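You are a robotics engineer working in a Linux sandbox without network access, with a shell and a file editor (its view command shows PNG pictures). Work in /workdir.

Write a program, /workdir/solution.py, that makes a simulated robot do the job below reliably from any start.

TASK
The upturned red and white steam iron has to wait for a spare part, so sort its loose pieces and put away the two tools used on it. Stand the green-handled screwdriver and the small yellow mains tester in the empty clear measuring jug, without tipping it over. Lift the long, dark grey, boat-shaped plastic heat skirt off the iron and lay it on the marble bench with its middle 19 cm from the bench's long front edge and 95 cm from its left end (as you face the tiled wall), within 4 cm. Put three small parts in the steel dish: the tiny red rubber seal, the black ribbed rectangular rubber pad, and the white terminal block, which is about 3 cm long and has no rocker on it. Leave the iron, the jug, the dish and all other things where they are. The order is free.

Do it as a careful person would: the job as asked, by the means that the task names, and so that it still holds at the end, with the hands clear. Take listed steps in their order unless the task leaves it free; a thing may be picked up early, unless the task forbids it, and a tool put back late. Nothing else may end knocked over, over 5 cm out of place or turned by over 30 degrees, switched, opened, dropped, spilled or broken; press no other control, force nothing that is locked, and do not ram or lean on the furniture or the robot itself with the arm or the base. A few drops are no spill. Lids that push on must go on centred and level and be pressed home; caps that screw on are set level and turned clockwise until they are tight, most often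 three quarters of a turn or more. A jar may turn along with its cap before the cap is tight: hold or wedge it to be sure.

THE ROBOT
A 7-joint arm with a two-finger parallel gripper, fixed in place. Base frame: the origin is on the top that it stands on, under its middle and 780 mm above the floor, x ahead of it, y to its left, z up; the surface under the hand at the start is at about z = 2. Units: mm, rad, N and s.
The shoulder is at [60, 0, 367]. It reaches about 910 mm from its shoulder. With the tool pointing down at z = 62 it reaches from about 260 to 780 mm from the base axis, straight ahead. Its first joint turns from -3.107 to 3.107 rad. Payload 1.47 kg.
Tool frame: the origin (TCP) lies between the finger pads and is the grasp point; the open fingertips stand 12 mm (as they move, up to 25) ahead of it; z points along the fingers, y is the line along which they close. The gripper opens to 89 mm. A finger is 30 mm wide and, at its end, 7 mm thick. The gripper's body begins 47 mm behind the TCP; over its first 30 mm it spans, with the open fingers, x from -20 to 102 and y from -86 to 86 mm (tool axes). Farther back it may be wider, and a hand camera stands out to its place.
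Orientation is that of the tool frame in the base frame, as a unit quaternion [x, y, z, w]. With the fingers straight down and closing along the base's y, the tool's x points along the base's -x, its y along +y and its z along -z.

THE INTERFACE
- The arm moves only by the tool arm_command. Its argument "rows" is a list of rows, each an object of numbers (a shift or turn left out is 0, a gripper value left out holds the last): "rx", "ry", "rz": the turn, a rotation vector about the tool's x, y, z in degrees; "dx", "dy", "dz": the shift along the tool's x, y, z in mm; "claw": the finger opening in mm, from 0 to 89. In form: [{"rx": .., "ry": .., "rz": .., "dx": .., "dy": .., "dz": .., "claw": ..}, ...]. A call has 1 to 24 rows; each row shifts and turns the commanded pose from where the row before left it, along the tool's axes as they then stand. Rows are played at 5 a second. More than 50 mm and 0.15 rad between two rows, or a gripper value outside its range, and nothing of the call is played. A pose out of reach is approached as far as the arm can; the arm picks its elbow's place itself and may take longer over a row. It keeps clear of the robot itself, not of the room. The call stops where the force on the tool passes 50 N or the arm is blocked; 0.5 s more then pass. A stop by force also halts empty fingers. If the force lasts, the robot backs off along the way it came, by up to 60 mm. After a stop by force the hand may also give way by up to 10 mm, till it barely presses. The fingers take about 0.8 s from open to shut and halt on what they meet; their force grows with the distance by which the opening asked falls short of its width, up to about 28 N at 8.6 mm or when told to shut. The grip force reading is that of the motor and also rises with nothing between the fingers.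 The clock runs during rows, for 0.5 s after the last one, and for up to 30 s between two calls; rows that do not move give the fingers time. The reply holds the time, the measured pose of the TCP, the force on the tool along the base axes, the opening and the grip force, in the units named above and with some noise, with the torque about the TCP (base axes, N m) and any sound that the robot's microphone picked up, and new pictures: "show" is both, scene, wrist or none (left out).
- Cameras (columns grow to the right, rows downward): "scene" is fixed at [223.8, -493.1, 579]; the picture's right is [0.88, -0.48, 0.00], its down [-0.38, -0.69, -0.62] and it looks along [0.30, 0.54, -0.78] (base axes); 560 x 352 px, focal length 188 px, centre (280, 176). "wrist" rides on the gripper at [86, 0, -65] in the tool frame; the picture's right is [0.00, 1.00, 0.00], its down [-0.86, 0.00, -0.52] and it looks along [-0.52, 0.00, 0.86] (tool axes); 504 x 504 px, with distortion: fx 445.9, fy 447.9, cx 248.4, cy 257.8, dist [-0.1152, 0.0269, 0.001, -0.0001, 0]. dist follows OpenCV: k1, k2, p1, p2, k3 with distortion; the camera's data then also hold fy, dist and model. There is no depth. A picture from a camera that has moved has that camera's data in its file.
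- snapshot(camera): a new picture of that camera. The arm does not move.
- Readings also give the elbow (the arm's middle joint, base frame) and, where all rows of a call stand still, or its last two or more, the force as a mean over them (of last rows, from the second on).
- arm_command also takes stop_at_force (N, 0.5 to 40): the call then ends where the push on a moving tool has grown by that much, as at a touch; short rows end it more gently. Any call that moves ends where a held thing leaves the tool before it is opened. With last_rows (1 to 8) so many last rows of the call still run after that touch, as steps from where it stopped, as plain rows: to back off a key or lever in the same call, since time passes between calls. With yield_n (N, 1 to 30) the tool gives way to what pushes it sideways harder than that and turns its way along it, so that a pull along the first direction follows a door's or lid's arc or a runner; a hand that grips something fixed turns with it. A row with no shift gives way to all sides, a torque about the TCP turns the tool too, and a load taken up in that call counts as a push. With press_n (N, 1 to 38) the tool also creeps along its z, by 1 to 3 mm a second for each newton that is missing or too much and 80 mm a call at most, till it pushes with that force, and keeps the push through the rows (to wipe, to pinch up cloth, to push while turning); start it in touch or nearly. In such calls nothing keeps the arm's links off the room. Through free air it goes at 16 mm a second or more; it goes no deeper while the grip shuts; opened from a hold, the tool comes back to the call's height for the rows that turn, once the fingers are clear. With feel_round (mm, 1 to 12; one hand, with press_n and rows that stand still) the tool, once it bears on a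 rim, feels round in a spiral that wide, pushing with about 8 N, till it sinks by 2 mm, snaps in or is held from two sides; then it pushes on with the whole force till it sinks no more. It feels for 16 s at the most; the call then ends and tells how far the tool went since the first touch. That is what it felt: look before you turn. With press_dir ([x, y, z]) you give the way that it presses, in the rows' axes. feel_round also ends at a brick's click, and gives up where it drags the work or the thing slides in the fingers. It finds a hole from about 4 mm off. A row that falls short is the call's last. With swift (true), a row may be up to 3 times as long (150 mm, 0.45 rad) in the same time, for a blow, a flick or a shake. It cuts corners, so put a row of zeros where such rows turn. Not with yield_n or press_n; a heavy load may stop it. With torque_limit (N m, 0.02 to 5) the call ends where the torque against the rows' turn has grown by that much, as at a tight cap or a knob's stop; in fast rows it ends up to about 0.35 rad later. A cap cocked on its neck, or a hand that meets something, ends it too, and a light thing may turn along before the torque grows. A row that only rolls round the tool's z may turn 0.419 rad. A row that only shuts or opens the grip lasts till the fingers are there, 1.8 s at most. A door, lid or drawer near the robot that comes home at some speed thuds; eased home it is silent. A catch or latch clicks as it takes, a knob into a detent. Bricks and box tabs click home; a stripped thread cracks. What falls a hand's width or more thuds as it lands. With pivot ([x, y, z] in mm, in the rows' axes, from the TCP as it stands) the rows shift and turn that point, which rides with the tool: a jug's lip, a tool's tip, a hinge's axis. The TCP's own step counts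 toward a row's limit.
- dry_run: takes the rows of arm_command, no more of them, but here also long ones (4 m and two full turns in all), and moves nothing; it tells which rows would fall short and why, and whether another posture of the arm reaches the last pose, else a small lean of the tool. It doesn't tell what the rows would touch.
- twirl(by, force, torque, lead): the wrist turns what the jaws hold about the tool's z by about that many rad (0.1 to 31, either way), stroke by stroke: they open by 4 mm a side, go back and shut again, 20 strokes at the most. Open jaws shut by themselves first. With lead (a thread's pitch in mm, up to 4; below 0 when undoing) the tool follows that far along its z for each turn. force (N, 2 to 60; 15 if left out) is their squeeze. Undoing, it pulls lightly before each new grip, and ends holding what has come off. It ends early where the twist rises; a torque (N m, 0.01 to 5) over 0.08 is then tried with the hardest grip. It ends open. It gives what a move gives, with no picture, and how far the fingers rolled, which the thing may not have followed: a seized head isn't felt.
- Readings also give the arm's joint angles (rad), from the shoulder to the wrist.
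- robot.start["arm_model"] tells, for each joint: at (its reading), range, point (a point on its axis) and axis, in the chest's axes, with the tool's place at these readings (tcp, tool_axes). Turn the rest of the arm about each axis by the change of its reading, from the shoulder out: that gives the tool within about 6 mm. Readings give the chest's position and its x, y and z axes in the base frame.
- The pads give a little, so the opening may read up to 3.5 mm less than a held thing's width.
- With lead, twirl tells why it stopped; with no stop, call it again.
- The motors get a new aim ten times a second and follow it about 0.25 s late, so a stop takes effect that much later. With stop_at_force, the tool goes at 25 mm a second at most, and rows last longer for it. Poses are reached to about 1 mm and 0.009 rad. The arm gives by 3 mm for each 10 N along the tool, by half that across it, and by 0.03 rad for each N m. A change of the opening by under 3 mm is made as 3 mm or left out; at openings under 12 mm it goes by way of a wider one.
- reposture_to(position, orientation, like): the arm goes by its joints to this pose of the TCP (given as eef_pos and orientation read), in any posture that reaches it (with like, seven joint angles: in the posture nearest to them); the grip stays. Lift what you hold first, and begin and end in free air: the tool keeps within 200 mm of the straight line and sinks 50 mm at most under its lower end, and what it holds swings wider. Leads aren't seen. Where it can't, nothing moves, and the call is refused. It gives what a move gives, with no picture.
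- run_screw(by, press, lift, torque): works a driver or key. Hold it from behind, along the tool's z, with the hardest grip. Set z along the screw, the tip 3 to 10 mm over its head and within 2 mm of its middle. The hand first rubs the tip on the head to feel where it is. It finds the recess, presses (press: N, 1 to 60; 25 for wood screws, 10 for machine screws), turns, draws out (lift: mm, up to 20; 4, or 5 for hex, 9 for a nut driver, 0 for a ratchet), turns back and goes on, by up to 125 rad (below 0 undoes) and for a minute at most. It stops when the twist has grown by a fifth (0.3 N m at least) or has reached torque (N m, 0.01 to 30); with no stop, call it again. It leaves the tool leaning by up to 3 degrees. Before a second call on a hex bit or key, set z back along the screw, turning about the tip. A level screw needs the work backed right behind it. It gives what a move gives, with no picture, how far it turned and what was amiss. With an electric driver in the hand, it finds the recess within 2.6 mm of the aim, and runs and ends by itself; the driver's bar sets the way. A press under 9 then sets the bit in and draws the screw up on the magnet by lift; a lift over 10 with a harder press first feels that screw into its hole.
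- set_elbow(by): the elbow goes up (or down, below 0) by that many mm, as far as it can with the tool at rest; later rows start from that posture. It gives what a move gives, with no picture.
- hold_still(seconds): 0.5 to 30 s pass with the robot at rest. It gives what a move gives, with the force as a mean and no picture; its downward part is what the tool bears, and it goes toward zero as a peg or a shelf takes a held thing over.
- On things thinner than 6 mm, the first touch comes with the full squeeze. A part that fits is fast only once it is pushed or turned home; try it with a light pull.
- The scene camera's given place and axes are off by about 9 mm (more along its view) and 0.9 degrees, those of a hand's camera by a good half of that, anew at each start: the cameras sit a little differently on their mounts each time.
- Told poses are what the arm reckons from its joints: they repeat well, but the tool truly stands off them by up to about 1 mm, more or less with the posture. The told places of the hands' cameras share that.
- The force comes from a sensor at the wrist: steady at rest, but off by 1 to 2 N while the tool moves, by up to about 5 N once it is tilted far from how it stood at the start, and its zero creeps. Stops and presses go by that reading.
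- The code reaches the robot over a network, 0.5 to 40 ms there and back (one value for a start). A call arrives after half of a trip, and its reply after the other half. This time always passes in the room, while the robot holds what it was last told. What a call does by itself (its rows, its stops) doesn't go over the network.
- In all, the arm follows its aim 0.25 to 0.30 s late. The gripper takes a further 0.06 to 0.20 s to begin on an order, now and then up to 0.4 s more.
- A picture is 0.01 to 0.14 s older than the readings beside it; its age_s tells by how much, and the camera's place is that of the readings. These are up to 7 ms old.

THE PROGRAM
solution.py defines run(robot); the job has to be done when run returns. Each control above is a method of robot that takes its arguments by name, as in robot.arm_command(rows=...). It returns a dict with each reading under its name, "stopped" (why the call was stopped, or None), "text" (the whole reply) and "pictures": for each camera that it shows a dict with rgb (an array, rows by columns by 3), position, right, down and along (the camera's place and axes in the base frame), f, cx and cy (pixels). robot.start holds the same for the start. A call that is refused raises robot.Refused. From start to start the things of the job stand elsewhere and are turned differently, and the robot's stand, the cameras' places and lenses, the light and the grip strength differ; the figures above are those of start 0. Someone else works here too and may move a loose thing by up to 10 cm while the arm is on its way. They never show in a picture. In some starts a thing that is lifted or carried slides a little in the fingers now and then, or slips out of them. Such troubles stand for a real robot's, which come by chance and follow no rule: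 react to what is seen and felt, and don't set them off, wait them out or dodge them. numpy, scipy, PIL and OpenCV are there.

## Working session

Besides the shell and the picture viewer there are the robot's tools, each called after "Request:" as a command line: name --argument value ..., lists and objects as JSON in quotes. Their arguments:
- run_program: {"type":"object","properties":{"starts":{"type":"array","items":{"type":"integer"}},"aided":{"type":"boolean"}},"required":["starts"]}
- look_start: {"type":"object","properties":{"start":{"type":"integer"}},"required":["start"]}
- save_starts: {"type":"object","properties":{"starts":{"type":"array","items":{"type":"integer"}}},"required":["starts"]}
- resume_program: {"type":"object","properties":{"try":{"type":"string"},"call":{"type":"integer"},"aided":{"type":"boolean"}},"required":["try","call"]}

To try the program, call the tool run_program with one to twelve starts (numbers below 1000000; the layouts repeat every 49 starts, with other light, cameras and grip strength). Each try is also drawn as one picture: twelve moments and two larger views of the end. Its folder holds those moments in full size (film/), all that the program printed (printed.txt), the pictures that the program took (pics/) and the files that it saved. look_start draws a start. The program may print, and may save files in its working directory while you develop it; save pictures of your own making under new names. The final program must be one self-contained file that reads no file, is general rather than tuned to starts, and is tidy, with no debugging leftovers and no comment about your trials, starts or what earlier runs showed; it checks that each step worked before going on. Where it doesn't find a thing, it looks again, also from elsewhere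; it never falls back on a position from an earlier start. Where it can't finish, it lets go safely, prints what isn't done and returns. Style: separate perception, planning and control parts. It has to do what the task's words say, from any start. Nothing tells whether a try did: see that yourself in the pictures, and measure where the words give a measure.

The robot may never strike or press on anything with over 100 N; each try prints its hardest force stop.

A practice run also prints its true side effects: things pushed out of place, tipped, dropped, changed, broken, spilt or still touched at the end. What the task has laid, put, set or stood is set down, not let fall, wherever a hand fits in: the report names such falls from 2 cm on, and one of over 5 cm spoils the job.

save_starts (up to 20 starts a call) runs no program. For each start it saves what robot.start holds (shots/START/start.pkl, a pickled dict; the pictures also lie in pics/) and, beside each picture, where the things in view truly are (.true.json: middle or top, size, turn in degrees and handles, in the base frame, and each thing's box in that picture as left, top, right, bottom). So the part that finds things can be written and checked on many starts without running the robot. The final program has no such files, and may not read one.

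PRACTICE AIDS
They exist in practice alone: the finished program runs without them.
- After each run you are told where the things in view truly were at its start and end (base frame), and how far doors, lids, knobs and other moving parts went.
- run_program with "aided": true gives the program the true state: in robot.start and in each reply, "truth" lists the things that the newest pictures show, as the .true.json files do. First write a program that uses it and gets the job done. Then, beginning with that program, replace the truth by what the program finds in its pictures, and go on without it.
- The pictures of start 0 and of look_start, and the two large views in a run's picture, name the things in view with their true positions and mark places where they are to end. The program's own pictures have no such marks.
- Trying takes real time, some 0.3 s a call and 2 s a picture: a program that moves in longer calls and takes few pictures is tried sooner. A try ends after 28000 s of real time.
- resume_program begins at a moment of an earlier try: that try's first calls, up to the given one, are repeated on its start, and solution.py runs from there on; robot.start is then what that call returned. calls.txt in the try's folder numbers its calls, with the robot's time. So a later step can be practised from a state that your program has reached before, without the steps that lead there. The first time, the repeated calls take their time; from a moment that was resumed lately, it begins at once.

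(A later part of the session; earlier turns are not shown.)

```bash
cd /workdir; grep -v leads runs/046_start1020/trace.txt | cut -c1-200 | tail -50
```

```text
  300 survey done, mat (28 257) edge (-84 -84 0) -45.1 mount [ 1.4  1.  -0.4  0.3  0.   0.3] [5s]
  309 sight steel dish #10 x1: (381 -56 2) 0° m-0.08 ERR (-1 0) 
  314 sight measuring jug #12 x2: (578 -328 2) -42° m0.39 ERR (-1 3) 
  319   space yellow (599 -305 69) tilt 165 m0.58 ends (133 30) raised True true ([599.0, -305.0, 70.0], 166)
  319 sight yellow #14 x2: None 
  325 sight measuring jug #16 x2: (578 -329 2) -43° m0.40 ERR (-1 2) 
  325   in jug #16 yellow: tilt 14 {'centre': [599.0, -305.0, 70.0], 'tilt': 166} 
  330   space green (591 -393 104) tilt 33 m0.19 ends (8 97) raised True true ([593.0, -394.0, 105.0], 33)
  330 sight green #18 x2: (591 -393 104) 62° m0.19 ERR (-2 1) 
  330   grasps 8 (0, 4.0, 0.3) [5s]
  340   follow #19: (591 -393 104) 62° m0.19 ERR (-2 1) 
  345   down p(560 -437 55) z(70 50 -51) x(26 48 83) c9.4 q(-63 67 -2 64 62 78 -145) short -2.4 
  347   slide #20 green -4 true 1
  348   holds w 31.7 [6s]
  350 sight measuring jug #21 x1: (556 -311 2) 146° m0.37 ERR (-23 20) 
  367   down p(533 -290 187) z(62 77 -11) x(13 -24 -96) c2.4 q(-58 34 0 95 73 100 34) short 0.9 
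  380 sight measuring jug #24 x2: (578 -329 2) -44° m0.49 ERR (-1 2) 
  380   in jug #24 green: tilt 26 {'centre': [565.0, -307.0, 107.0], 'tilt': 149} 
  386 sight measuring jug #26 x2: (578 -329 2) -44° m0.50 ERR (-1 2) 
  386   in jug #26 green: tilt 26 {'centre': [565.0, -307.0, 107.0], 'tilt': 149} 
  386   in jug #26 yellow: tilt 14 {'centre': [599.0, -305.0, 70.0], 'tilt': 166} 
  386 >> All is put away.
  386 cpu 18 mount [ 1.6  0.1 -0.5 -0.5 -0.3  0.1]
```

```bash
cd /workdir/dev; ls; wc -l parts/*.py; cat build.sh
```

```text
build.sh
chk.py
e1.py
e10.py
e11.py
e12.py
e13.py
e14.py
e15.py
e16.py
e17.py
e2.py
e3.py
e4.py
e5.py
e6.py
e7.py
e8.py
e9.py
ed.py
explib.py
fake.py
fin.py
final_v1.py
harness.py
heldviews.py
parts
parts_v1
seq.py
showlog.py
stub.py
t10.py
t11.py
t12.py
t13.py
t14.py
t15.py
t16.py
t17.py
t18.py
t19.py
t2.py
t20.py
t21.py
t22.py
t23.py
t24.py
t25.py
t26.py
t27.py
t28.py
t29.py
t3.py
t30.py
t31.py
t32.py
t33.py
t34.py
t35.py
t36.py
t37.py
t38.py
t39.py
t4.py
t40.py
t41.py
t42.py
t43.py
t44.py
t45.py
t46.py
t47.py
t48.py
t49.py
t5.py
t50.py
t51.py
t52.py
t53.py
t6.py
t60.py
t61.py
t62.py
t63.py
t64.py
t65.py
t7.py
t8.py
t9.py
t_cal.py
tr.sh
trace.py
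util.py
    94 parts/00_head.py
   209 parts/05_models.py
   195 parts/10_camera.py
   151 parts/20_bench.py
   317 parts/30_things.py
   300 parts/35_scene.py
   157 parts/40_kinematics.py
   375 parts/50_plan.py
    82 parts/60_control.py
   512 parts/70_job.py
  2392 total
#!/bin/bash
cd /workdir/dev
if [ "$1" = final ]; then cat parts/*.py > ../solution.py; else cat parts/*.py trace.py $1 > ../solution.py; fi
python3 -m pyflakes ../solution.py 2>/dev/null || python3 -c "import ast;ast.parse(open('/workdir/solution.py').read())"
wc -l ../solution.py
```

```bash
cd /workdir/dev; cat parts/70_job.py
```

```text
# ======================================================================================
# The job: moving with a load, looking, handling, and the sequence
# ======================================================================================

TOUCH = 4.0     # N


@dataclass
class Hold:
    """What the hand holds, how it sits in the hand, and the grasp that took it."""
    thing: object
    pose: Pose
    size: tuple
    width: float
    taken_by: Reach

    @property
    def load(self):
        return placed(self.pose, self.thing.boxes(self.size))


class Mover:
    """Takes the hand along clear routes, and notices when its load is gone."""

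    def __init__(self, robot, scene):
        self.arm = Arm(robot)
        self.kinematics = Kinematics(robot.start)
        self.planner = Planner(self.kinematics)
        self.scene = scene
        self.hold = None

    def obstacles(self, without=None, shrink=0.0):
        return Obstacles(self.scene.clouds(without, shrink))

    def _checked(self, stop):
        """Passes on what a move was stopped by, after making sure that the load is still held as it was."""
        slipped = stop is not None and "left the tool" in stop
        hold = self.hold
        if hold and (slipped or self.arm.opening < 0.55 * hold.width):
            self.arm.wait(0.7)
            if self.arm.opening < 1.0:
                self.hold = None
                self.scene.lose(hold.thing, at_height((self.arm.pose * hold.pose)(hold.thing.middle), 10))
                raise Setback(f"the {hold.thing.name} slipped from the fingers")
            if self.arm.opening < 0.55 * hold.width:
                hold.width = self.arm.opening
                raise Setback(f"the {hold.thing.name} has slid in the fingers")
        return None if slipped else stop

    def glide(self, goal, speed=120.0, guard=None):
        return self._checked(self.arm.glide(goal, speed, guard))

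    def _hand(self):
        opening, load = self.arm.opening, self.hold.load if self.hold else []
        return placed(self.arm.pose, finger_boxes(opening) + palm_boxes(opening) + load)

    def _follow(self, route, stride=0.8):
        """Go through the route's postures in short legs, so that the arm keeps to it; tells whether it did."""
        for a, b in zip(route, route[1:]):
            legs = np.linspace(a, b, int(np.abs(b - a).max() / stride) + 2)
            for last, q in zip(legs, legs[1:]):
                stop = self._checked(self.arm.swing(self.kinematics, q))
                if stop:
                    touching = box_points(self._hand(), 15)
                    self.arm.swing(self.kinematics, last)
                    hand = self._hand()
                    self.scene.bumps.append(touching[[gap_to_points(hand, [point]) > 15 for point in touching]])
                    raise Setback(f"the arm was stopped on its way ({stop})")
                if np.abs(self.arm.q - q).max() > 0.35:
                    return False
        return True

    def travel(self, choices, obstacles):
        """Go to the hovering pose of the first of the chosen ways that has a clear route; gives that way.

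        Where no route leads out from a low place, the hand first rises.
        """
        load = self.hold.load if self.hold else ()
        for _ in range(3):
            for margin, way in itertools.product((14.0, 5.0), choices):
                route = self.planner.route(self.arm.q, way.q, obstacles, self.arm.opening, load, margin)
                if route and self._follow(route):
                    return way
            if not choices or lowest(self._hand()) > 200 or self.glide(self.arm.pose.shifted(60 * UP), guard=3 * TOUCH):
                break
        raise NoWay("there is no clear way to go")

    def feel_down(self, way, guarded, beyond):
        """Go from hovering to the way's end or a little beyond, feeling for a touch over the last stretch.

        Gives by how much the hand stayed short of the end. A first touch is tried again to be sure of it.
        """
        line = way.pose.p - way.hover.p
        down = unit(line)

        def short():
            return float((way.pose.p - self.arm.pose.p) @ down)

        def touches(end, speed):
            return self.glide(way.pose.shifted(end * down), speed, TOUCH) is not None

        if not self.glide(way.pose.shifted(-down * min(guarded, np.linalg.norm(line)))):
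            if not (touches(-8, 25.0) and touches(-8, 25.0)) and touches(beyond, 12.0) and short() > 3:
                touches(beyond, 12.0)
        return short()


class Lookout:
    """Moves the hand camera about to find things and to check results."""

    def __init__(self, mover, scene):
        self.mover, self.scene = mover, scene
        self.arm, self.shoulder = mover.arm, mover.kinematics.shoulder
        self.mount = Mount()
        self.surveys = 0

    def view(self):
        view = View(self.arm.picture(), self.mount, self.arm.opening)
        if self.mover.hold is None:
            if len(self.mount.seen) < 20:
                self.mount.learn(view)
            if self.scene.bench:
                self.scene.bench.add(view)
        return view

    def look(self, ways):
        """A view from the best of the camera poses, as a list that is empty if none can be reached."""
        hold, obstacles = self.mover.hold, self.mover.obstacles()
        if hold:
            ways = [replace(way, opening=hold.width, load=hold.load) for way in ways]
        choices = self.mover.planner.choose(ways, obstacles, self.arm.q, need=20, wish=40, most=4)
        try:
            self.mover.travel(choices, obstacles)
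        except NoWay:
            return []
        if hold is None and self.arm.opening < WIDE_OPEN - 5:
            self.arm.grip(WIDE_OPEN)
        return [self.view()]

    def look_at(self, target, distance, sways):
        distance, squint = (distance + 40, 19) if self.mover.hold else (distance, 0)
        return [view for sway in sways
                for view in self.look(close_views(target, distance, self.shoulder, sway, squint * np.sign(sway)))]

    def survey(self):
        """Look the bench over from high up, each time from other places, and gather leads to what is not found yet."""
        scene, shift = self.scene, (0, 11, -9, 5)[self.surveys % 4]
        self.surveys += 1
        views, edge = [], scene.bench and scene.bench.edge
        for azimuth, radius, lean, roll in SURVEY_STOPS:
            way = wide_view(self.shoulder, azimuth + shift, radius, lean, roll)
            if edge is None and len(views) >= 3:
                edge, _ = find_front_edge(views) or (None, None)
            if -150 < edge.inverse()(way.pose(HAND_CAMERA.p))[1] < WORK_DEPTH - 150 if edge else azimuth < 35:
                views += self.look([way])
        if scene.bench is None:
            front = find_front_edge(views)
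            if front is None:
                raise Setback("the bench's front edge was not found")
            scene.bench = Bench(*front, views)
        for thing in (DISH, JUG, SKIRT) + PARTS + TOOLS:
            if thing not in scene.places and thing not in scene.stowed:
                scene.gather_leads(thing, views)

    def measure_left_end(self):
        """Find the bench's left end, if possible in two views that agree."""
        bench, found = self.scene.bench, []
        for distance, swing in ((500, 115), (500, 135), (300, 110), (700, 130), (400, 95), (650, 110)):
            for view in self.look(corner_views(bench.edge, self.shoulder, distance, swing)):
                found += [x for x in [find_left_end(view, bench.edge)] if x is not None]
            agreeing = [x for x in found if abs(x - found[-1]) < 20]
            if len(agreeing) >= 2:
                found = agreeing
                break
        if not found:
            raise Setback("the bench's left end was not found")
        bench.corner = bench.edge * upright((np.median(found), 0, 0), 0)

    def inspect(self, thing, near, sways=None):
        """Look closely round the point; if the thing is there, notes its place and gives the views."""
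        views = self.look_at(near, thing.look_from, sways or ((8,) if thing in PARTS + (DISH,) else (-13, 13)))
        sighting = self.scene.sight(thing, views, near) if views else None
        if sighting:
            self.scene.note(thing, sighting)
        return views if sighting else None

    def _places_to_look(self, thing):
        """Points round which to look for the thing, and from which sides: where it last was, then ever more widely."""
        scene = self.scene

        def leads():
            while scene.leads.get(thing):
                yield scene.leads[thing][0].pose(thing.middle), None
                scene.leads[thing].pop(0)

        last = scene.places[thing].pose(thing.middle) if thing in scene.places else scene.lost_at.get(thing)
        if last is not None:
            yield last, None
            yield last, (-20, 20)
            scene.lose(thing, last)
            scene.gather_leads(thing, self.look_at(last, 480, (-12, 12)))
        yield from leads()
        if self.mover.hold is None:
            self.survey()
            yield from leads()
        if thing in PARTS:
            for spot in scene.bench.edge([(x, y, 0) for x in range(100, 900, 190) for y in (130, 300, 450)]):
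                if 250 < flat_distance(spot, self.shoulder) < 830:
                    yield spot, None

    def locate(self, thing):
        """Find the thing anew; gives the close views that show it, or None if it turns out to be put away."""
        for count, (near, sways) in enumerate(self._places_to_look(thing)):
            views = self.inspect(thing, near, sways)
            if views:
                return views
            if count == 0 and thing in PARTS + TOOLS and self.put_away([thing]):
                return None
        self.scene.misses.clear()
        raise Setback(f"the {thing.name} was not found")

    def is_still_there(self, vessel):
        """Whether the dish or jug is where it was, as far as the camera shows it from here."""
        view = self.view()
        if not self.scene.shows_well(vessel, view):
            return True
        seen = self.scene.follow_up(vessel, view)
        return seen is not None and flat_distance(seen.pose.p, self.scene.places[vessel].pose.p) < 7

    def put_away(self, things):
        """Which of the things are seen to be where the task wants them."""
        found = self._in_dish(set(things) & set(PARTS)) | self._in_jug(set(things) & set(TOOLS))
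        if SKIRT in things and self.locate(SKIRT) and self.scene.skirt_error() < 0.7 * SKIRT_TOLERANCE:
            found.add(SKIRT)
        return found

    def _in_dish(self, parts):
        found = set()
        for sway in (None, -18, 24):
            if found < parts:
                views = self.locate(DISH) if sway is None else self.look_at(
                    self.scene.places[DISH].pose(DISH.middle), DISH.look_from - 50, (sway,))
                found |= {part for view in views for part in parts - found if self.scene.part_in_dish(part, view)}
        return found

    def _in_jug(self, tools):
        found = set()
        for sways in (None, (-26, 0, 26)):
            if found < tools:
                views = self.locate(JUG) if sways is None else self.look_at(
                    self.scene.places[JUG].pose(JUG.middle), JUG.look_from + 90, sways)
                found |= {tool for tool in tools - found
                          if any(self.scene.tool_in_jug(tool, pair) for pair in itertools.combinations(views, 2))}
        return found


class Handler:
    """Picks things up and sets them down, looking once more before each."""

    # By vessel: the stretch over which to feel for a touch, how far to go beyond the planned end,
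    # and how far short of it a touch still counts as the floor.
    FEELING = {DISH: (60, 4, 9), JUG: (200, 6, 22), None: (45, 3, 14)}

    def __init__(self, mover, lookout, scene):
        self.mover, self.lookout, self.scene = mover, lookout, scene
        self.arm, self.planner = mover.arm, mover.planner

    def _set_downs(self, thing, held, width, size):
        places = self.scene.places
        if thing in PARTS:
            return dish_set_downs(thing, held, width, places[DISH].pose, self.scene.contents(DISH), size)
        if thing in TOOLS:
            return jug_set_downs(thing, held, places[JUG].pose, self.scene.contents(JUG))
        return skirt_set_downs(held, self.scene.bench.corner)

    def _wary(self, ways, most):
        """The ways that keep off where the fingertips have met something or the view was bad, as far as may be."""
        risks = [snag_risk(way, self.scene.snags) for way in ways]
        return [replace(way, cost=way.cost + 8 * risk + 2 * blind_risk(way, self.scene.blind_spots))
                for way, risk in zip(ways, risks) if risk < most]

    def _grasps(self, thing, shrink, need, risk):
        """Clear grasps that leave a way to set the thing down, best first."""
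        place, obstacles, good = self.scene.places[thing], self.mover.obstacles(thing, shrink), []
        ways = (part_grasps(place.pose, place.size) if thing in PARTS else
                tool_grasps(thing, place.pose) if thing in TOOLS else skirt_grasps(place.pose))
        for way in self.planner.choose(self._wary(ways, risk), obstacles, self.arm.q, need, most=12):
            if len(good) < (8 if thing in TOOLS else 3):
                set_downs = self._set_downs(thing, way.pose.inverse() * place.pose, way.width, place.size)
                good += [replace(way, cost=way.cost + set_down.cost) for set_down
                         in self.planner.choose(set_downs, obstacles, way.q, min(need, 2.5), most=1)]
        return sorted(good, key=lambda way: way.cost)

    def _come_down(self, thing, choices, shrink):
        """Bring the fingers to the thing in one of the chosen ways, as corrected by a last look from above it.

        Gives that way and the thing's pose.
        """
        mover, planned, obstacles = self.mover, self.scene.places[thing].pose, self.mover.obstacles(thing, shrink)
        way = mover.travel(choices, mover.obstacles())
        self.arm.grip(way.opening or 40)
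        seen = self.scene.follow_up(thing, self.lookout.view())
        if seen is None:
            self.scene.blind_spots.append(self.arm.pose(HAND_CAMERA.p))
            raise Setback(f"the {thing.name} is not seen where it was")
        change = correction(thing, planned, seen.pose)
        way = replace(way, pose=change * way.pose, hover=change * way.hover, away=change * way.away)
        if np.linalg.norm(rotvec_of(change.R)) > 20 * DEG or self.planner.hand_gap(way, obstacles, -2.0) < -2.0:
            raise Setback(f"the {thing.name} has shifted")
        if not way.opening:
            self.arm.grip(0)
        on_bench = thing is not SKIRT and not is_raised(thing, planned)     # else its height is known less well
        beyond, slack = (0, 3.5) if on_bench else (2, 6.5)
        if mover.feel_down(way, 48, beyond) > slack:
            self.scene.snags.append(self.arm.pose(fingertip_points(way.opening)))
            self.scene.misses.append((thing, planned.p))
            mover.glide(way.hover)
            raise Setback(f"the fingers met something over the {thing.name}")
        return way, change * planned

    def _slide_out(self, part):
        """Slide a part toward more room or into reach, if there is a way to; tells whether there was."""
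        place, shoulder = self.scene.places[part], self.lookout.shoulder
        if flat_distance(place.pose.p, shoulder) > UPRIGHT_REACH:
            ways, force = part_pulls(place.pose, place.size, shoulder), 6.0
        else:
            ways, force = part_drags(place.pose, place.size, self.mover.obstacles(part)), 3.0
        for shrink, need in ((0, 2.0), (4, 0.5)):
            choices = self.planner.choose(self._wary(ways, 1.0), self.mover.obstacles(part, shrink), self.arm.q, need)
            if choices:
                way, _ = self._come_down(part, choices, shrink)
                self.arm.rub(self.arm.pose.shifted(way.away.p - way.pose.p), force)
                self.mover.glide(self.arm.pose.shifted(way.hover.p - way.pose.p))
                return True
        return False

    def _lay_aside(self, tool):
        """Lay a tool where there is more room, if there is a way to take it at all; tells whether there was."""
        mover, ways = self.mover, tool_grasps(tool, self.scene.places[tool].pose, for_jug=False)
        for shrink, need in ((0, 1.0), (5, 0.5)):
            choices = self.planner.choose(self._wary(ways, 1.0), mover.obstacles(tool, shrink), self.arm.q, need)
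            if choices:
                self._take(tool, choices, shrink)
                obstacles = mover.obstacles()
                ways = tool_lay_downs(tool, mover.hold.pose, self.scene.bench, obstacles, self.lookout.shoulder)
                way = mover.travel(self.planner.choose(ways, obstacles, self.arm.q), obstacles)
                if mover.feel_down(way, 45, 3) > 8:
                    raise Setback(f"the {tool.name} met something on its way down")
                self._release(way)
                return True
        return False

    def _plan_grasp(self, thing):
        """The best grasps, and by how much the clutter was shrunk for them; a cramped thing is first moved."""
        for _ in range(2 if thing in TOOLS else 4):
            choices = self._grasps(thing, 0, 4.0, 0.3) or (thing in TOOLS and self._grasps(thing, 0, 0.5, 0.7))
            if choices:
                return choices, 0
            if thing is SKIRT or not (self._lay_aside(thing) if thing in TOOLS else self._slide_out(thing)):
                break
            if not self.lookout.locate(thing):
                raise Setback(f"the {thing.name} is no longer where it was")
        for shrink, risk in ((0, 0.7), (5, 0.7), (12, 1.5), (30, np.inf)):
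            choices = self._grasps(thing, shrink, 0.5, risk)
            if choices:
                return choices, shrink
        raise NoWay(f"there is no clear way to take the {thing.name}")

    def pick_up(self, thing):
        self._take(thing, *self._plan_grasp(thing))

    def _fault_of_grip(self, hold):
        """What is wrong with a grip just taken, or None. A tool found again at the same place has not shifted."""
        thing, pose, planned = hold.thing, self.arm.pose * hold.pose, hold.taken_by.width
        if not max(2.0, planned - max(5.5, 0.13 * planned)) < hold.width < planned + 4:
            return f"the fingers did not close on the {thing.name}, but to {hold.width:.0f} mm"
        if thing in TOOLS and not self.scene.misses_at(thing, pose.p):
            if abs(slide_in_hand(self.lookout.view(), thing, pose)) > 20:
                return f"the {thing.name} has shifted between the fingers"
        return None

    def _take(self, thing, choices, shrink):
        way, pose = self._come_down(thing, choices, shrink)
        self.arm.grip(0)
        held, size = self.arm.pose.inverse() * pose, self.scene.places[thing].size
        self.mover.hold = Hold(thing, held, size, self.arm.opening, way)
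        fault = self._fault_of_grip(self.mover.hold)
        if fault:
            self.mover.hold = None
            self.scene.misses.append((thing, pose.p))
            self.arm.grip(way.opening)
            self.mover.glide(way.hover)
            raise Setback(fault)
        del self.scene.places[thing]
        self.mover.glide(way.away, 70.0)

    def _release(self, way):
        hold, self.mover.hold = self.mover.hold, None
        self.scene.note(hold.thing, Sighting(self.arm.pose * hold.pose, 1.0, hold.size))
        self.arm.grip(way.opening)
        self.arm.wait(0.5)
        self.mover.glide(way.away or way.hover, 60.0)

    def _find_again(self, vessel):
        near = self.scene.places[vessel].pose(vessel.middle)
        views = self.lookout.inspect(vessel, near, (8,)) or self.lookout.locate(vessel)
        for part in set(self.scene.stowed) & set(PARTS) if vessel is DISH else ():
            self.scene.part_in_dish(part, views[-1])

    def set_down(self):
        """Carry the held thing to its place, and let go when it stands there."""
        mover, hold = self.mover, self.mover.hold
        vessel, met = vessel_for(hold.thing), []
        guarded, beyond, slack = self.FEELING[vessel]
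        for turn_ in range(4):
            if vessel is JUG or (vessel and turn_):
                self._find_again(vessel)
            obstacles = Obstacles(self.scene.clouds() + met)
            ways = self._set_downs(hold.thing, hold.pose, hold.width, hold.size)
            way = mover.travel(self.planner.choose(ways, obstacles, self.arm.q, most=4) or
                               self.planner.choose(ways, obstacles, self.arm.q, need=0.3, most=4), obstacles)
            if vessel and not self.lookout.is_still_there(vessel):
                continue
            if mover.feel_down(way, guarded, beyond) < slack + 6 * (turn_ >= 2):
                return self._release(way)
            touched = self.arm.pose(box_points(hold.load, 10))
            met.append(touched[touched[:, 2] < touched[:, 2].min() + 5])
            mover.glide(way.hover, 70.0)
        raise Setback(f"the {hold.thing.name} could not be set down")

    def let_go_safely(self):
        """Lay what is still held back where it came from, or else right below, and lift the hand off the bench."""
        mover = self.mover
        if mover.hold:
            taken, obstacles = mover.hold.taken_by, mover.obstacles(shrink=30)
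            way = replace(taken, hover=taken.away, away=taken.hover)
            try:
                mover.travel(self.planner.choose([way], obstacles, self.arm.q, need=-10), obstacles)
            except NoWay:
                here = self.arm.pose
                below = here.shifted(-UP * lowest(placed(here, mover.hold.load)))
                way = replace(way, pose=below, hover=here, away=here)
            mover.feel_down(way, np.inf, 1)
            self._release(way)
        if self.arm.pose.p[2] < 80:
            mover.glide(self.arm.pose.shifted(UP * (90 - self.arm.pose.p[2])), 60.0)


class Job:
    """Small parts first, as they may lie in the way of the rest; the short tool before the long one."""

    THINGS = PARTS + TOOLS + (SKIRT,)
    ROUNDS, ATTEMPTS = 3, 4

    def __init__(self, robot):
        self.scene = Scene()
        self.mover = Mover(robot, self.scene)
        self.lookout = Lookout(self.mover, self.scene)
        self.handler = Handler(self.mover, self.lookout, self.scene)
        self.done = set()

    def prepare(self, thing):
        """Make sure of the bench and of the place that the thing goes to."""
        scene, lookout = self.scene, self.lookout
        if scene.bench is None:
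            lookout.survey()
            for vessel in (DISH, JUG):
                self.guarded(lookout.locate, vessel)
        if thing is SKIRT and scene.bench.corner is None:
            lookout.measure_left_end()
        if thing is not SKIRT and vessel_for(thing) not in scene.places:
            lookout.locate(vessel_for(thing))

    def put_away(self, thing):
        self.prepare(thing)
        if self.lookout.locate(thing) and not (thing is SKIRT and self.scene.skirt_error() < 0.7 * SKIRT_TOLERANCE):
            self.handler.pick_up(thing)
            self.handler.set_down()
            if not self.lookout.put_away([thing]):
                raise Setback(f"the {thing.name} is not seen in its place")
        self.done.add(thing)

    def check_again(self, thing_group):
        things = self.done & set(thing_group)
        self.done -= things
        self.done |= self.lookout.put_away(things)

    def guarded(self, step, *arguments):
        """Run a step; whatever goes wrong in it, say so and get the hand empty and clear."""
        for action in [lambda: step(*arguments)] + [self.handler.let_go_safely] * 3:
            try:
                return action()
            except Exception as trouble:
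                print(trouble if isinstance(trouble, Setback) else repr(trouble))

    def run(self):
        for _ in range(self.ROUNDS):
            for thing, _ in itertools.product(self.THINGS, range(self.ATTEMPTS)):
                if thing not in self.done:
                    self.guarded(self.put_away, thing)
            for group in (PARTS, TOOLS):
                self.guarded(self.check_again, group)
            if len(self.done) == len(self.THINGS):
                print("All is put away.")
                return
        for thing in self.THINGS:
            if thing not in self.done:
                print(f"Not done: the {thing.name} is not seen in its place.")


def run(robot):
    Job(robot).run()
```

```bash
cd /workdir/dev; cat parts/35_scene.py
```

```text
# ======================================================================================
# Perception: the scene as a whole
# ======================================================================================

EDGES = {DISH: (DISH_EDGES, 0.45), JUG: (JUG_BODY_EDGES, 0.3), SKIRT: (SKIRT_EDGES, 0.38)}
MARKS = {PAD: range(-32, 33, 8), BLOCK: (-10.5, -6, 0, 6, 10.5)}    # places along a part, in turn plain and marked
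SKIRT_HEIGHTS = (150.0, 1.0, 120.0, 180.0, 80.0, 40.0)


def is_dark(view, points):
    shown = view.shows(points)
    return shown.any() and np.percentile(view.sample(view.light, points)[shown], 35) < 125


def colour_share(view, colour, points):
    """The share of the visible points that have the colour."""
    strength, levels = colour_strength(view, colour)
    shown = view.shows(points)
    return float(np.mean(view.sample(strength, points)[shown] > levels[0])) if shown.sum() > 3 else 0.0


def shows_marks(view, part, sighting):
    """Whether the top of a part as sighted is evenly of its colour, but for its darker grooves or screws."""
    places, (_, width, height) = MARKS[part], sighting.size
    window = np.linspace(-0.35, 0.35, 11) * (places[1] - places[0])
    across = np.linspace(-1, 1, 9) * (width / 3 - 2 if part is PAD else 0.8)
    points = sighting.pose([[[(x + dx, y, height) for y in across] for dx in window] for x in places])
    light = view.sample(view.light, points.reshape(-1, 3)).reshape(points.shape[:3]).mean(2)
    plain = np.median(light[::2], 1)
    marks = np.sort(light[1::2].min(1) / np.minimum(plain[1:], plain[:-1]))
    return bool(colour_share(view, part.colour, points[::2].reshape(-1, 3)) > 0.9 and plain.min() > 0.55 * plain.max()
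                and marks[:3].max() < 0.9)


def shows_warm_white(view, sighting):
    """Whether the top of a part as sighted is of a warmer hue than the marble or steel round it."""
    top = sighting.pose(ring(0.3 * sighting.size[1], sighting.size[2], 2))
    return bool(np.median(view.sample(warmth_over_surroundings(view), top)) > 0.035)


def patch_middle(view, colour, space):
    """The middle of all pixels of the colour within the outline that the points cast, or None."""
    strength, levels = colour_strength(view, colour)
    inside = view.covered_by([view.project(space)]) & view.clear
    rows, cols = np.nonzero(ndimage.binary_opening((strength > levels[0]) & inside))
    return (cols.mean(), rows.mean()) if len(rows) > 80 else None


class Scene:
    """Where the things of the job were last seen, and how to find them in new views."""

    def __init__(self):
        self.bench = None
        self.places = {}        # sightings from close up
        self.leads = {}         # rough sightings from wide views, likeliest first
        self.lost_at = {}
        self.misses = []        # (thing, place) where the fingers got no hold of it
        self.stowed = {}        # sightings in the dish or the jug, as from its middle
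        self.iron = np.empty((0, 3))
        self.bumps = []         # where the hand met something unforeseen on its way
        self.snags = []         # where the fingertips did, on their way down
        self.blind_spots = []   # where the hovering camera failed to show the thing under it

    def note(self, thing, sighting):
        self.places[thing] = sighting
        for record in (self.leads, self.lost_at, self.stowed):
            record.pop(thing, None)
        if thing is SKIRT and sighting.pose.p[2] > 100 and not len(self.iron):
            foot = 30 - sighting.pose.p[2]
            body, heel = box((-140, 135), (-80, 75), (foot, -9)), box((-172, -140), (-85, 40), (foot, 6))
            self.iron = sighting.pose(box_points([body, heel], 14))

    def stow(self, thing, sighting):
        self.lose(thing, sighting.pose(thing.middle))
        self.stowed[thing] = replace(sighting, pose=sighting.pose.shifted(-self.places[vessel_for(thing)].pose.p))

    def lose(self, thing, near):
        self.places.pop(thing, None)
        self.lost_at[thing] = near

    def misses_at(self, thing, point):
        return sum(other is thing and flat_distance(place, point) < 6 for other, place in self.misses)

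    def best_guesses(self):
        return {**{thing: leads[0] for thing, leads in self.leads.items() if leads}, **self.places}

    def _distance_to(self, thing, point):
        guess = self.best_guesses().get(thing)
        return flat_distance(guess.pose.p, point) if guess else np.inf

    # ---- rough leads from wide views

    def gather_leads(self, thing, views):
        if isinstance(thing, Body):
            chart = Chart(self.bench.edge, (-150, 0), (1000, WORK_DEPTH), 3.0)
            self.leads[thing] = [Sighting(pose, 1 - score) for score, pose in self._search(thing, views, chart)[:3]
                                 if score > EDGES[thing][1]]
            return
        found = [s for view in views for s in self._silhouettes(thing, view)]

        def support(sighting):
            centre = sighting.pose(thing.middle)
            agreeing = sum(1.2 - s.misfit for s in found if flat_distance(s.pose(thing.middle), centre) < 25)
            return agreeing / np.sqrt(1 + sum(view.shows(centre) for view in views))

        self.leads[thing] = sorted(best_per_place(found, 25), key=support, reverse=True)[:3]

    def _silhouettes(self, thing, view, size=None):
        found = sight_tools(view, thing, MAT_TOP / 2) if thing in TOOLS else sight_parts(view, thing, MAT_TOP / 2, size)
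        out = []
        for sighting in found:
            centre = sighting.pose(thing.middle)
            if thing in TOOLS or self._lies_free(view, thing, centre):
                eye, rise = view.pose.p, self.bench.ground(centre) - MAT_TOP / 2
                out.append(replace(sighting, pose=sighting.pose.shifted((eye - centre) * rise / (eye - centre)[2])))
        return out

    def _lies_free(self, view, part, centre):
        """Whether a small thing seen there is on the mat or the marble, and not on something else."""
        if any(self._distance_to(vessel, centre) < 0.75 * vessel.radius for vessel in (DISH, JUG)):
            return False
        around = ring(0.6 * part.size[0] + 7, 0, 3) + at_height(centre, MAT_TOP)
        return self.bench.on_marble(centre) or view.sample(mat_coloured(view), around).mean() > 0.4

    def _search(self, thing, views, chart):
        outline, least = EDGES[thing]
        found = []
        for z in SKIRT_HEIGHTS if thing is SKIRT else (MAT_TOP,):
            for score, pose in outline.search(views, chart, z):
                if thing is JUG and self._distance_to(DISH, pose.p) < 110:
                    continue
                if thing is not SKIRT or any(is_dark(view, pose(ring(40, 3))) for view in views):
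                    found.append((score, pose))
            if any(score > 1.25 * least for score, _ in found):
                break
        return sorted(found, key=lambda hit: -hit[0])

    # ---- exact places from close views

    def sight(self, thing, views, near):
        """The thing as close views taken round the point `near` show it, or None."""
        if isinstance(thing, Body):
            return self._sight_body(thing, views, near)
        found = [s for view in views for s in self._silhouettes(thing, view)
                 if (s.misfit < 0.8 and (thing is not PAD or self.bench.on_marble(s.pose.p)))
                 or (thing is PAD and shows_marks(view, PAD, s))]
        if thing in MARKS and not found:
            found = [replace(s, pose=Pose(at_height(s.pose.p, self.bench.ground(s.pose.p)), s.pose.R))
                     for s in self._by_edges(thing, views, Chart.around(near, 150, thing.size[1] / 25), MAT_TOP / 2)
                     if self._lies_free(views[0], thing, s.pose.p)]
        if thing in TOOLS and len(views) == 2:
            found = [s for s in sight_tool_in_space(views, thing)
                     if is_raised(thing, s.pose) and not self._is_footed_in_jug(thing, s.pose)] or found
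        return min((s for s in found if self.misses_at(thing, s.pose.p) < 3), key=lambda s: s.misfit, default=None)

    def _is_footed_in_jug(self, tool, pose):
        foot = min(pose([(0, 0, 0), (tool.length, 0, 0)]), key=lambda end: end[2])
        return self._distance_to(JUG, foot) < JUG_RIM

    def _sight_body(self, body, views, near):
        outline, least = EDGES[body]
        hits = self._search(body, views, Chart.around(near, 150 + outline.radius, 2.5))
        score, pose = max((outline.refine(pose, views, "xyzabc" if body is SKIRT else "xy") for _, pose in hits[:2]),
                          key=lambda hit: hit[0], default=(0, None))
        if body is SKIRT and hits and score < 0.72:       # it may lie aslant on something
            level = upright(at_height(pose.p, max(pose.p[2], 0)), bearing(pose.R[:, 0]))
            seeds = [pose] + [Pose(level.p + rise * UP, turn(heading(azimuth * DEG) * slant * DEG) @ level.R)
                              for azimuth in range(0, 360, 60) for slant, rise in ((18, 5), (18, 40), (36, 40))]
            score, pose = max((outline.refine(seed, views, "xyzabc") for seed in seeds), key=lambda hit: hit[0])
        if score < least:
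            return None
        if body is JUG:
            pose = max((upright(pose.p, a * DEG) for a in range(0, 360, 6)), key=lambda p: JUG_EDGES.score(p, views))
            pose = JUG_EDGES.refine(pose, views, "xyc")[1]
        return Sighting(pose, 1 - score)

    @staticmethod
    def _by_edges(part, views, chart, ground):
        """Sightings of the pad or the block by the edges and marks of its top, for where its colour does not show."""
        found = []
        for size in (part.size,) + part.toppled * (part is PAD):
            for score, pose in TOP_EDGES[size].search(views, chart, ground, most=20):
                if score > 0.25:
                    score, pose = TOP_EDGES[size].refine(pose, views, "xyc")
                    found.append(Sighting(pose, 1 - score, size))
        return [s for s in found if s.misfit < 0.62 and any(shows_marks(view, part, s) for view in views)]

    @staticmethod
    def _tracked(old, view, outline, free, least):
        """The sighting moved a little to fit the view's edges, or None."""
        score, pose = outline.refine(old.pose, [view], free, need=0.25)
        return replace(old, pose=pose) if score > least and flat_distance(pose.p, old.pose.p) < 10 else None

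    def follow_up(self, thing, view):
        """The thing as a view from the hovering hand shows it, if it is still about where it was."""
        old = self.places[thing]
        if isinstance(thing, Body):
            outline, least = EDGES[thing]
            return self._tracked(old, view, JUG_EDGES if thing is JUG else outline, "xyc" if thing is SKIRT else "xy",
                                 0.7 * least)
        for sighting in [] if is_raised(thing, old.pose) else self._silhouettes(thing, view, old.size):
            if flat_distance(sighting.pose(thing.middle), old.pose(thing.middle)) < 14:
                return sighting
        tracked = self._tracked(old, view, TOP_EDGES[old.size], "xyc", 0.4) if thing in MARKS else None
        if thing in PARTS and not tracked and self._is_behind_dish(old.pose(thing.middle), view.pose.p):
            return old
        if tracked or thing is PAD:
            return tracked
        top = (np.linspace(0.1, 0.9, 20)[:, None] * [thing.coloured, 0, 0] if thing in TOOLS
               else ring(0.3 * old.size[1], old.size[2], 2))
        return old if colour_share(view, thing.colour, old.pose(top)) > 0.8 else None

    def _is_behind_dish(self, spot, eye):
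        """Whether the dish's wall stands between the eye and a low spot."""
        at_rim = spot + (eye - spot) * (DISH_HEIGHT - spot[2]) / (eye - spot)[2]
        return self._distance_to(DISH, at_rim) < DISH_RIM + 5

    def shows_well(self, thing, view):
        return view.shows(self.places[thing].pose(EDGES[thing][0].points)).mean() > 0.45

    # ---- checks of the result

    def part_in_dish(self, part, view):
        """Whether the view shows the part in the dish; notes how it lies there."""
        dish = self.places[DISH].pose.p
        floor = dish + DISH_FLOOR_HEIGHT * UP

        def inside(sightings):
            return [s for s in sightings if flat_distance(s.pose.p, dish) < DISH_RIM - 0.4 * part.size[1]]

        found = inside(s for z in (0, 12) for s in sight_parts(view, part, floor[2] + z))
        if part is BLOCK:       # the bright floor has white patches too
            found = [s for s in found if s.misfit < 0.5 or shows_warm_white(view, s)]
        if part in MARKS and not found:
            found = inside(self._by_edges(part, [view], Chart.around(floor, DISH_RIM + 10, 0.8), floor[2]))
        last = self.stowed.get(part)
        last = replace(last, pose=last.pose.shifted(dish)) if last else self.places.get(part)
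        if part in MARKS and last and inside([last]) and not found:
            score, pose = TOP_EDGES[last.size].refine(last.pose, [view], "xyc")
            found = [replace(last, pose=pose)] * (score > 0.55)
        if part is SEAL and not found:      # it may be half hidden, and nothing else in the dish is red
            spots = [view.on_plane(outline, floor[2]).mean(0) for outline, area, _ in blobs(view, part.colour)
                     if 35 < area * view.grain(floor) ** 2 < 250]
            found = inside(Sighting(upright(spot, 0), 1.0, part.size) for spot in spots)
        if found:
            self.stow(part, min(found, key=lambda s: s.misfit))
        return bool(found)

    def tool_in_jug(self, tool, views):
        """Whether two views show the tool standing in the jug, tip down; notes how it stands."""
        jug = self.places[JUG].pose.p
        space = jug + np.vstack([ring(JUG_FLOOR, 0), ring(JUG_RIM, JUG_HEIGHT), ring(0.5 * tool.length, tool.length)])
        pixels = [patch_middle(view, tool.colour, space) for view in views]
        if len(views) < 2 or any(pixel is None for pixel in pixels):
            return False
        handle, miss = meeting_point([v.pose.p for v in views], [v.rays([p])[0] for v, p in zip(views, pixels)])
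        from_tip = tool.length - 0.45 * tool.coloured
        cosine = min((handle[2] - jug[2]) / from_tip, 0.97)
        if miss > 15 or cosine < 0.5 or flat_distance(handle, jug) > JUG_RIM * max(1.0, from_tip / 130):
            return False
        up = cosine * UP + np.sqrt(1 - cosine ** 2) * unit(at_height(handle - jug, 0))
        self.stow(tool, Sighting(tool.standing(handle - from_tip * up, up, UP), 1.0))
        return True

    def skirt_error(self):
        """How far the skirt's middle lies from the asked place on the bench."""
        middle = self.bench.corner.inverse()(self.places[SKIRT].pose.p)
        return float(np.linalg.norm(middle - (SKIRT_FROM_LEFT, SKIRT_FROM_FRONT, 0)))

    # ---- what the hand has to keep clear of

    def contents(self, vessel):
        """Points on the things that are known to be in the dish or the jug."""
        at = self.places[vessel].pose.p
        return np.vstack([np.empty((0, 3))] + [s.pose(box_points(thing.boxes(s.size), 5)) + at
                                               for thing, s in self.stowed.items() if vessel_for(thing) is vessel])

    def clouds(self, without=None, shrink=0.0):
        """Points on everything known but one thing; the clutter, whose shape is partly a guess, may be shrunk."""
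        if self.bench is None:
            return [np.vstack([ring(radius, 220, 30) for radius in range(220, 1000, 30)])]
        guesses = self.best_guesses()
        shapes = {thing: dish_points(s.pose) if thing is DISH else jug_points(s.pose) if thing is JUG
                  else s.pose(box_points(thing.boxes(s.size), 5)) for thing, s in guesses.items()}
        clutter = self.bench.clutter(shrink)
        for thing, points in shapes.items():
            if thing in (DISH, JUG):
                clutter = clutter[np.hypot(*(clutter - guesses[thing].pose.p).T[:2]) > thing.radius + 30]
            elif points[:, 2].min() < 100:
                apart = spatial.cKDTree(points[:, :2]).query(clutter[:, :2])[0]
                under = (clutter[:, 2] < points[:, 2].min() - 4) & (thing is SKIRT)
                halo = 5 if thing in PARTS else 9 if thing in TOOLS else 22
                clutter = clutter[under | (apart > (45 if is_raised(thing, guesses[thing].pose) else halo))]
        others = [points for thing, points in shapes.items() if thing is not without]
        if JUG in self.places:
            jutting = self.contents(JUG)
            others.append(jutting[jutting[:, 2] > JUG_HEIGHT])
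        return [clutter, self.bench.limits, self.iron] + others + ([] if shrink else self.bumps)
```

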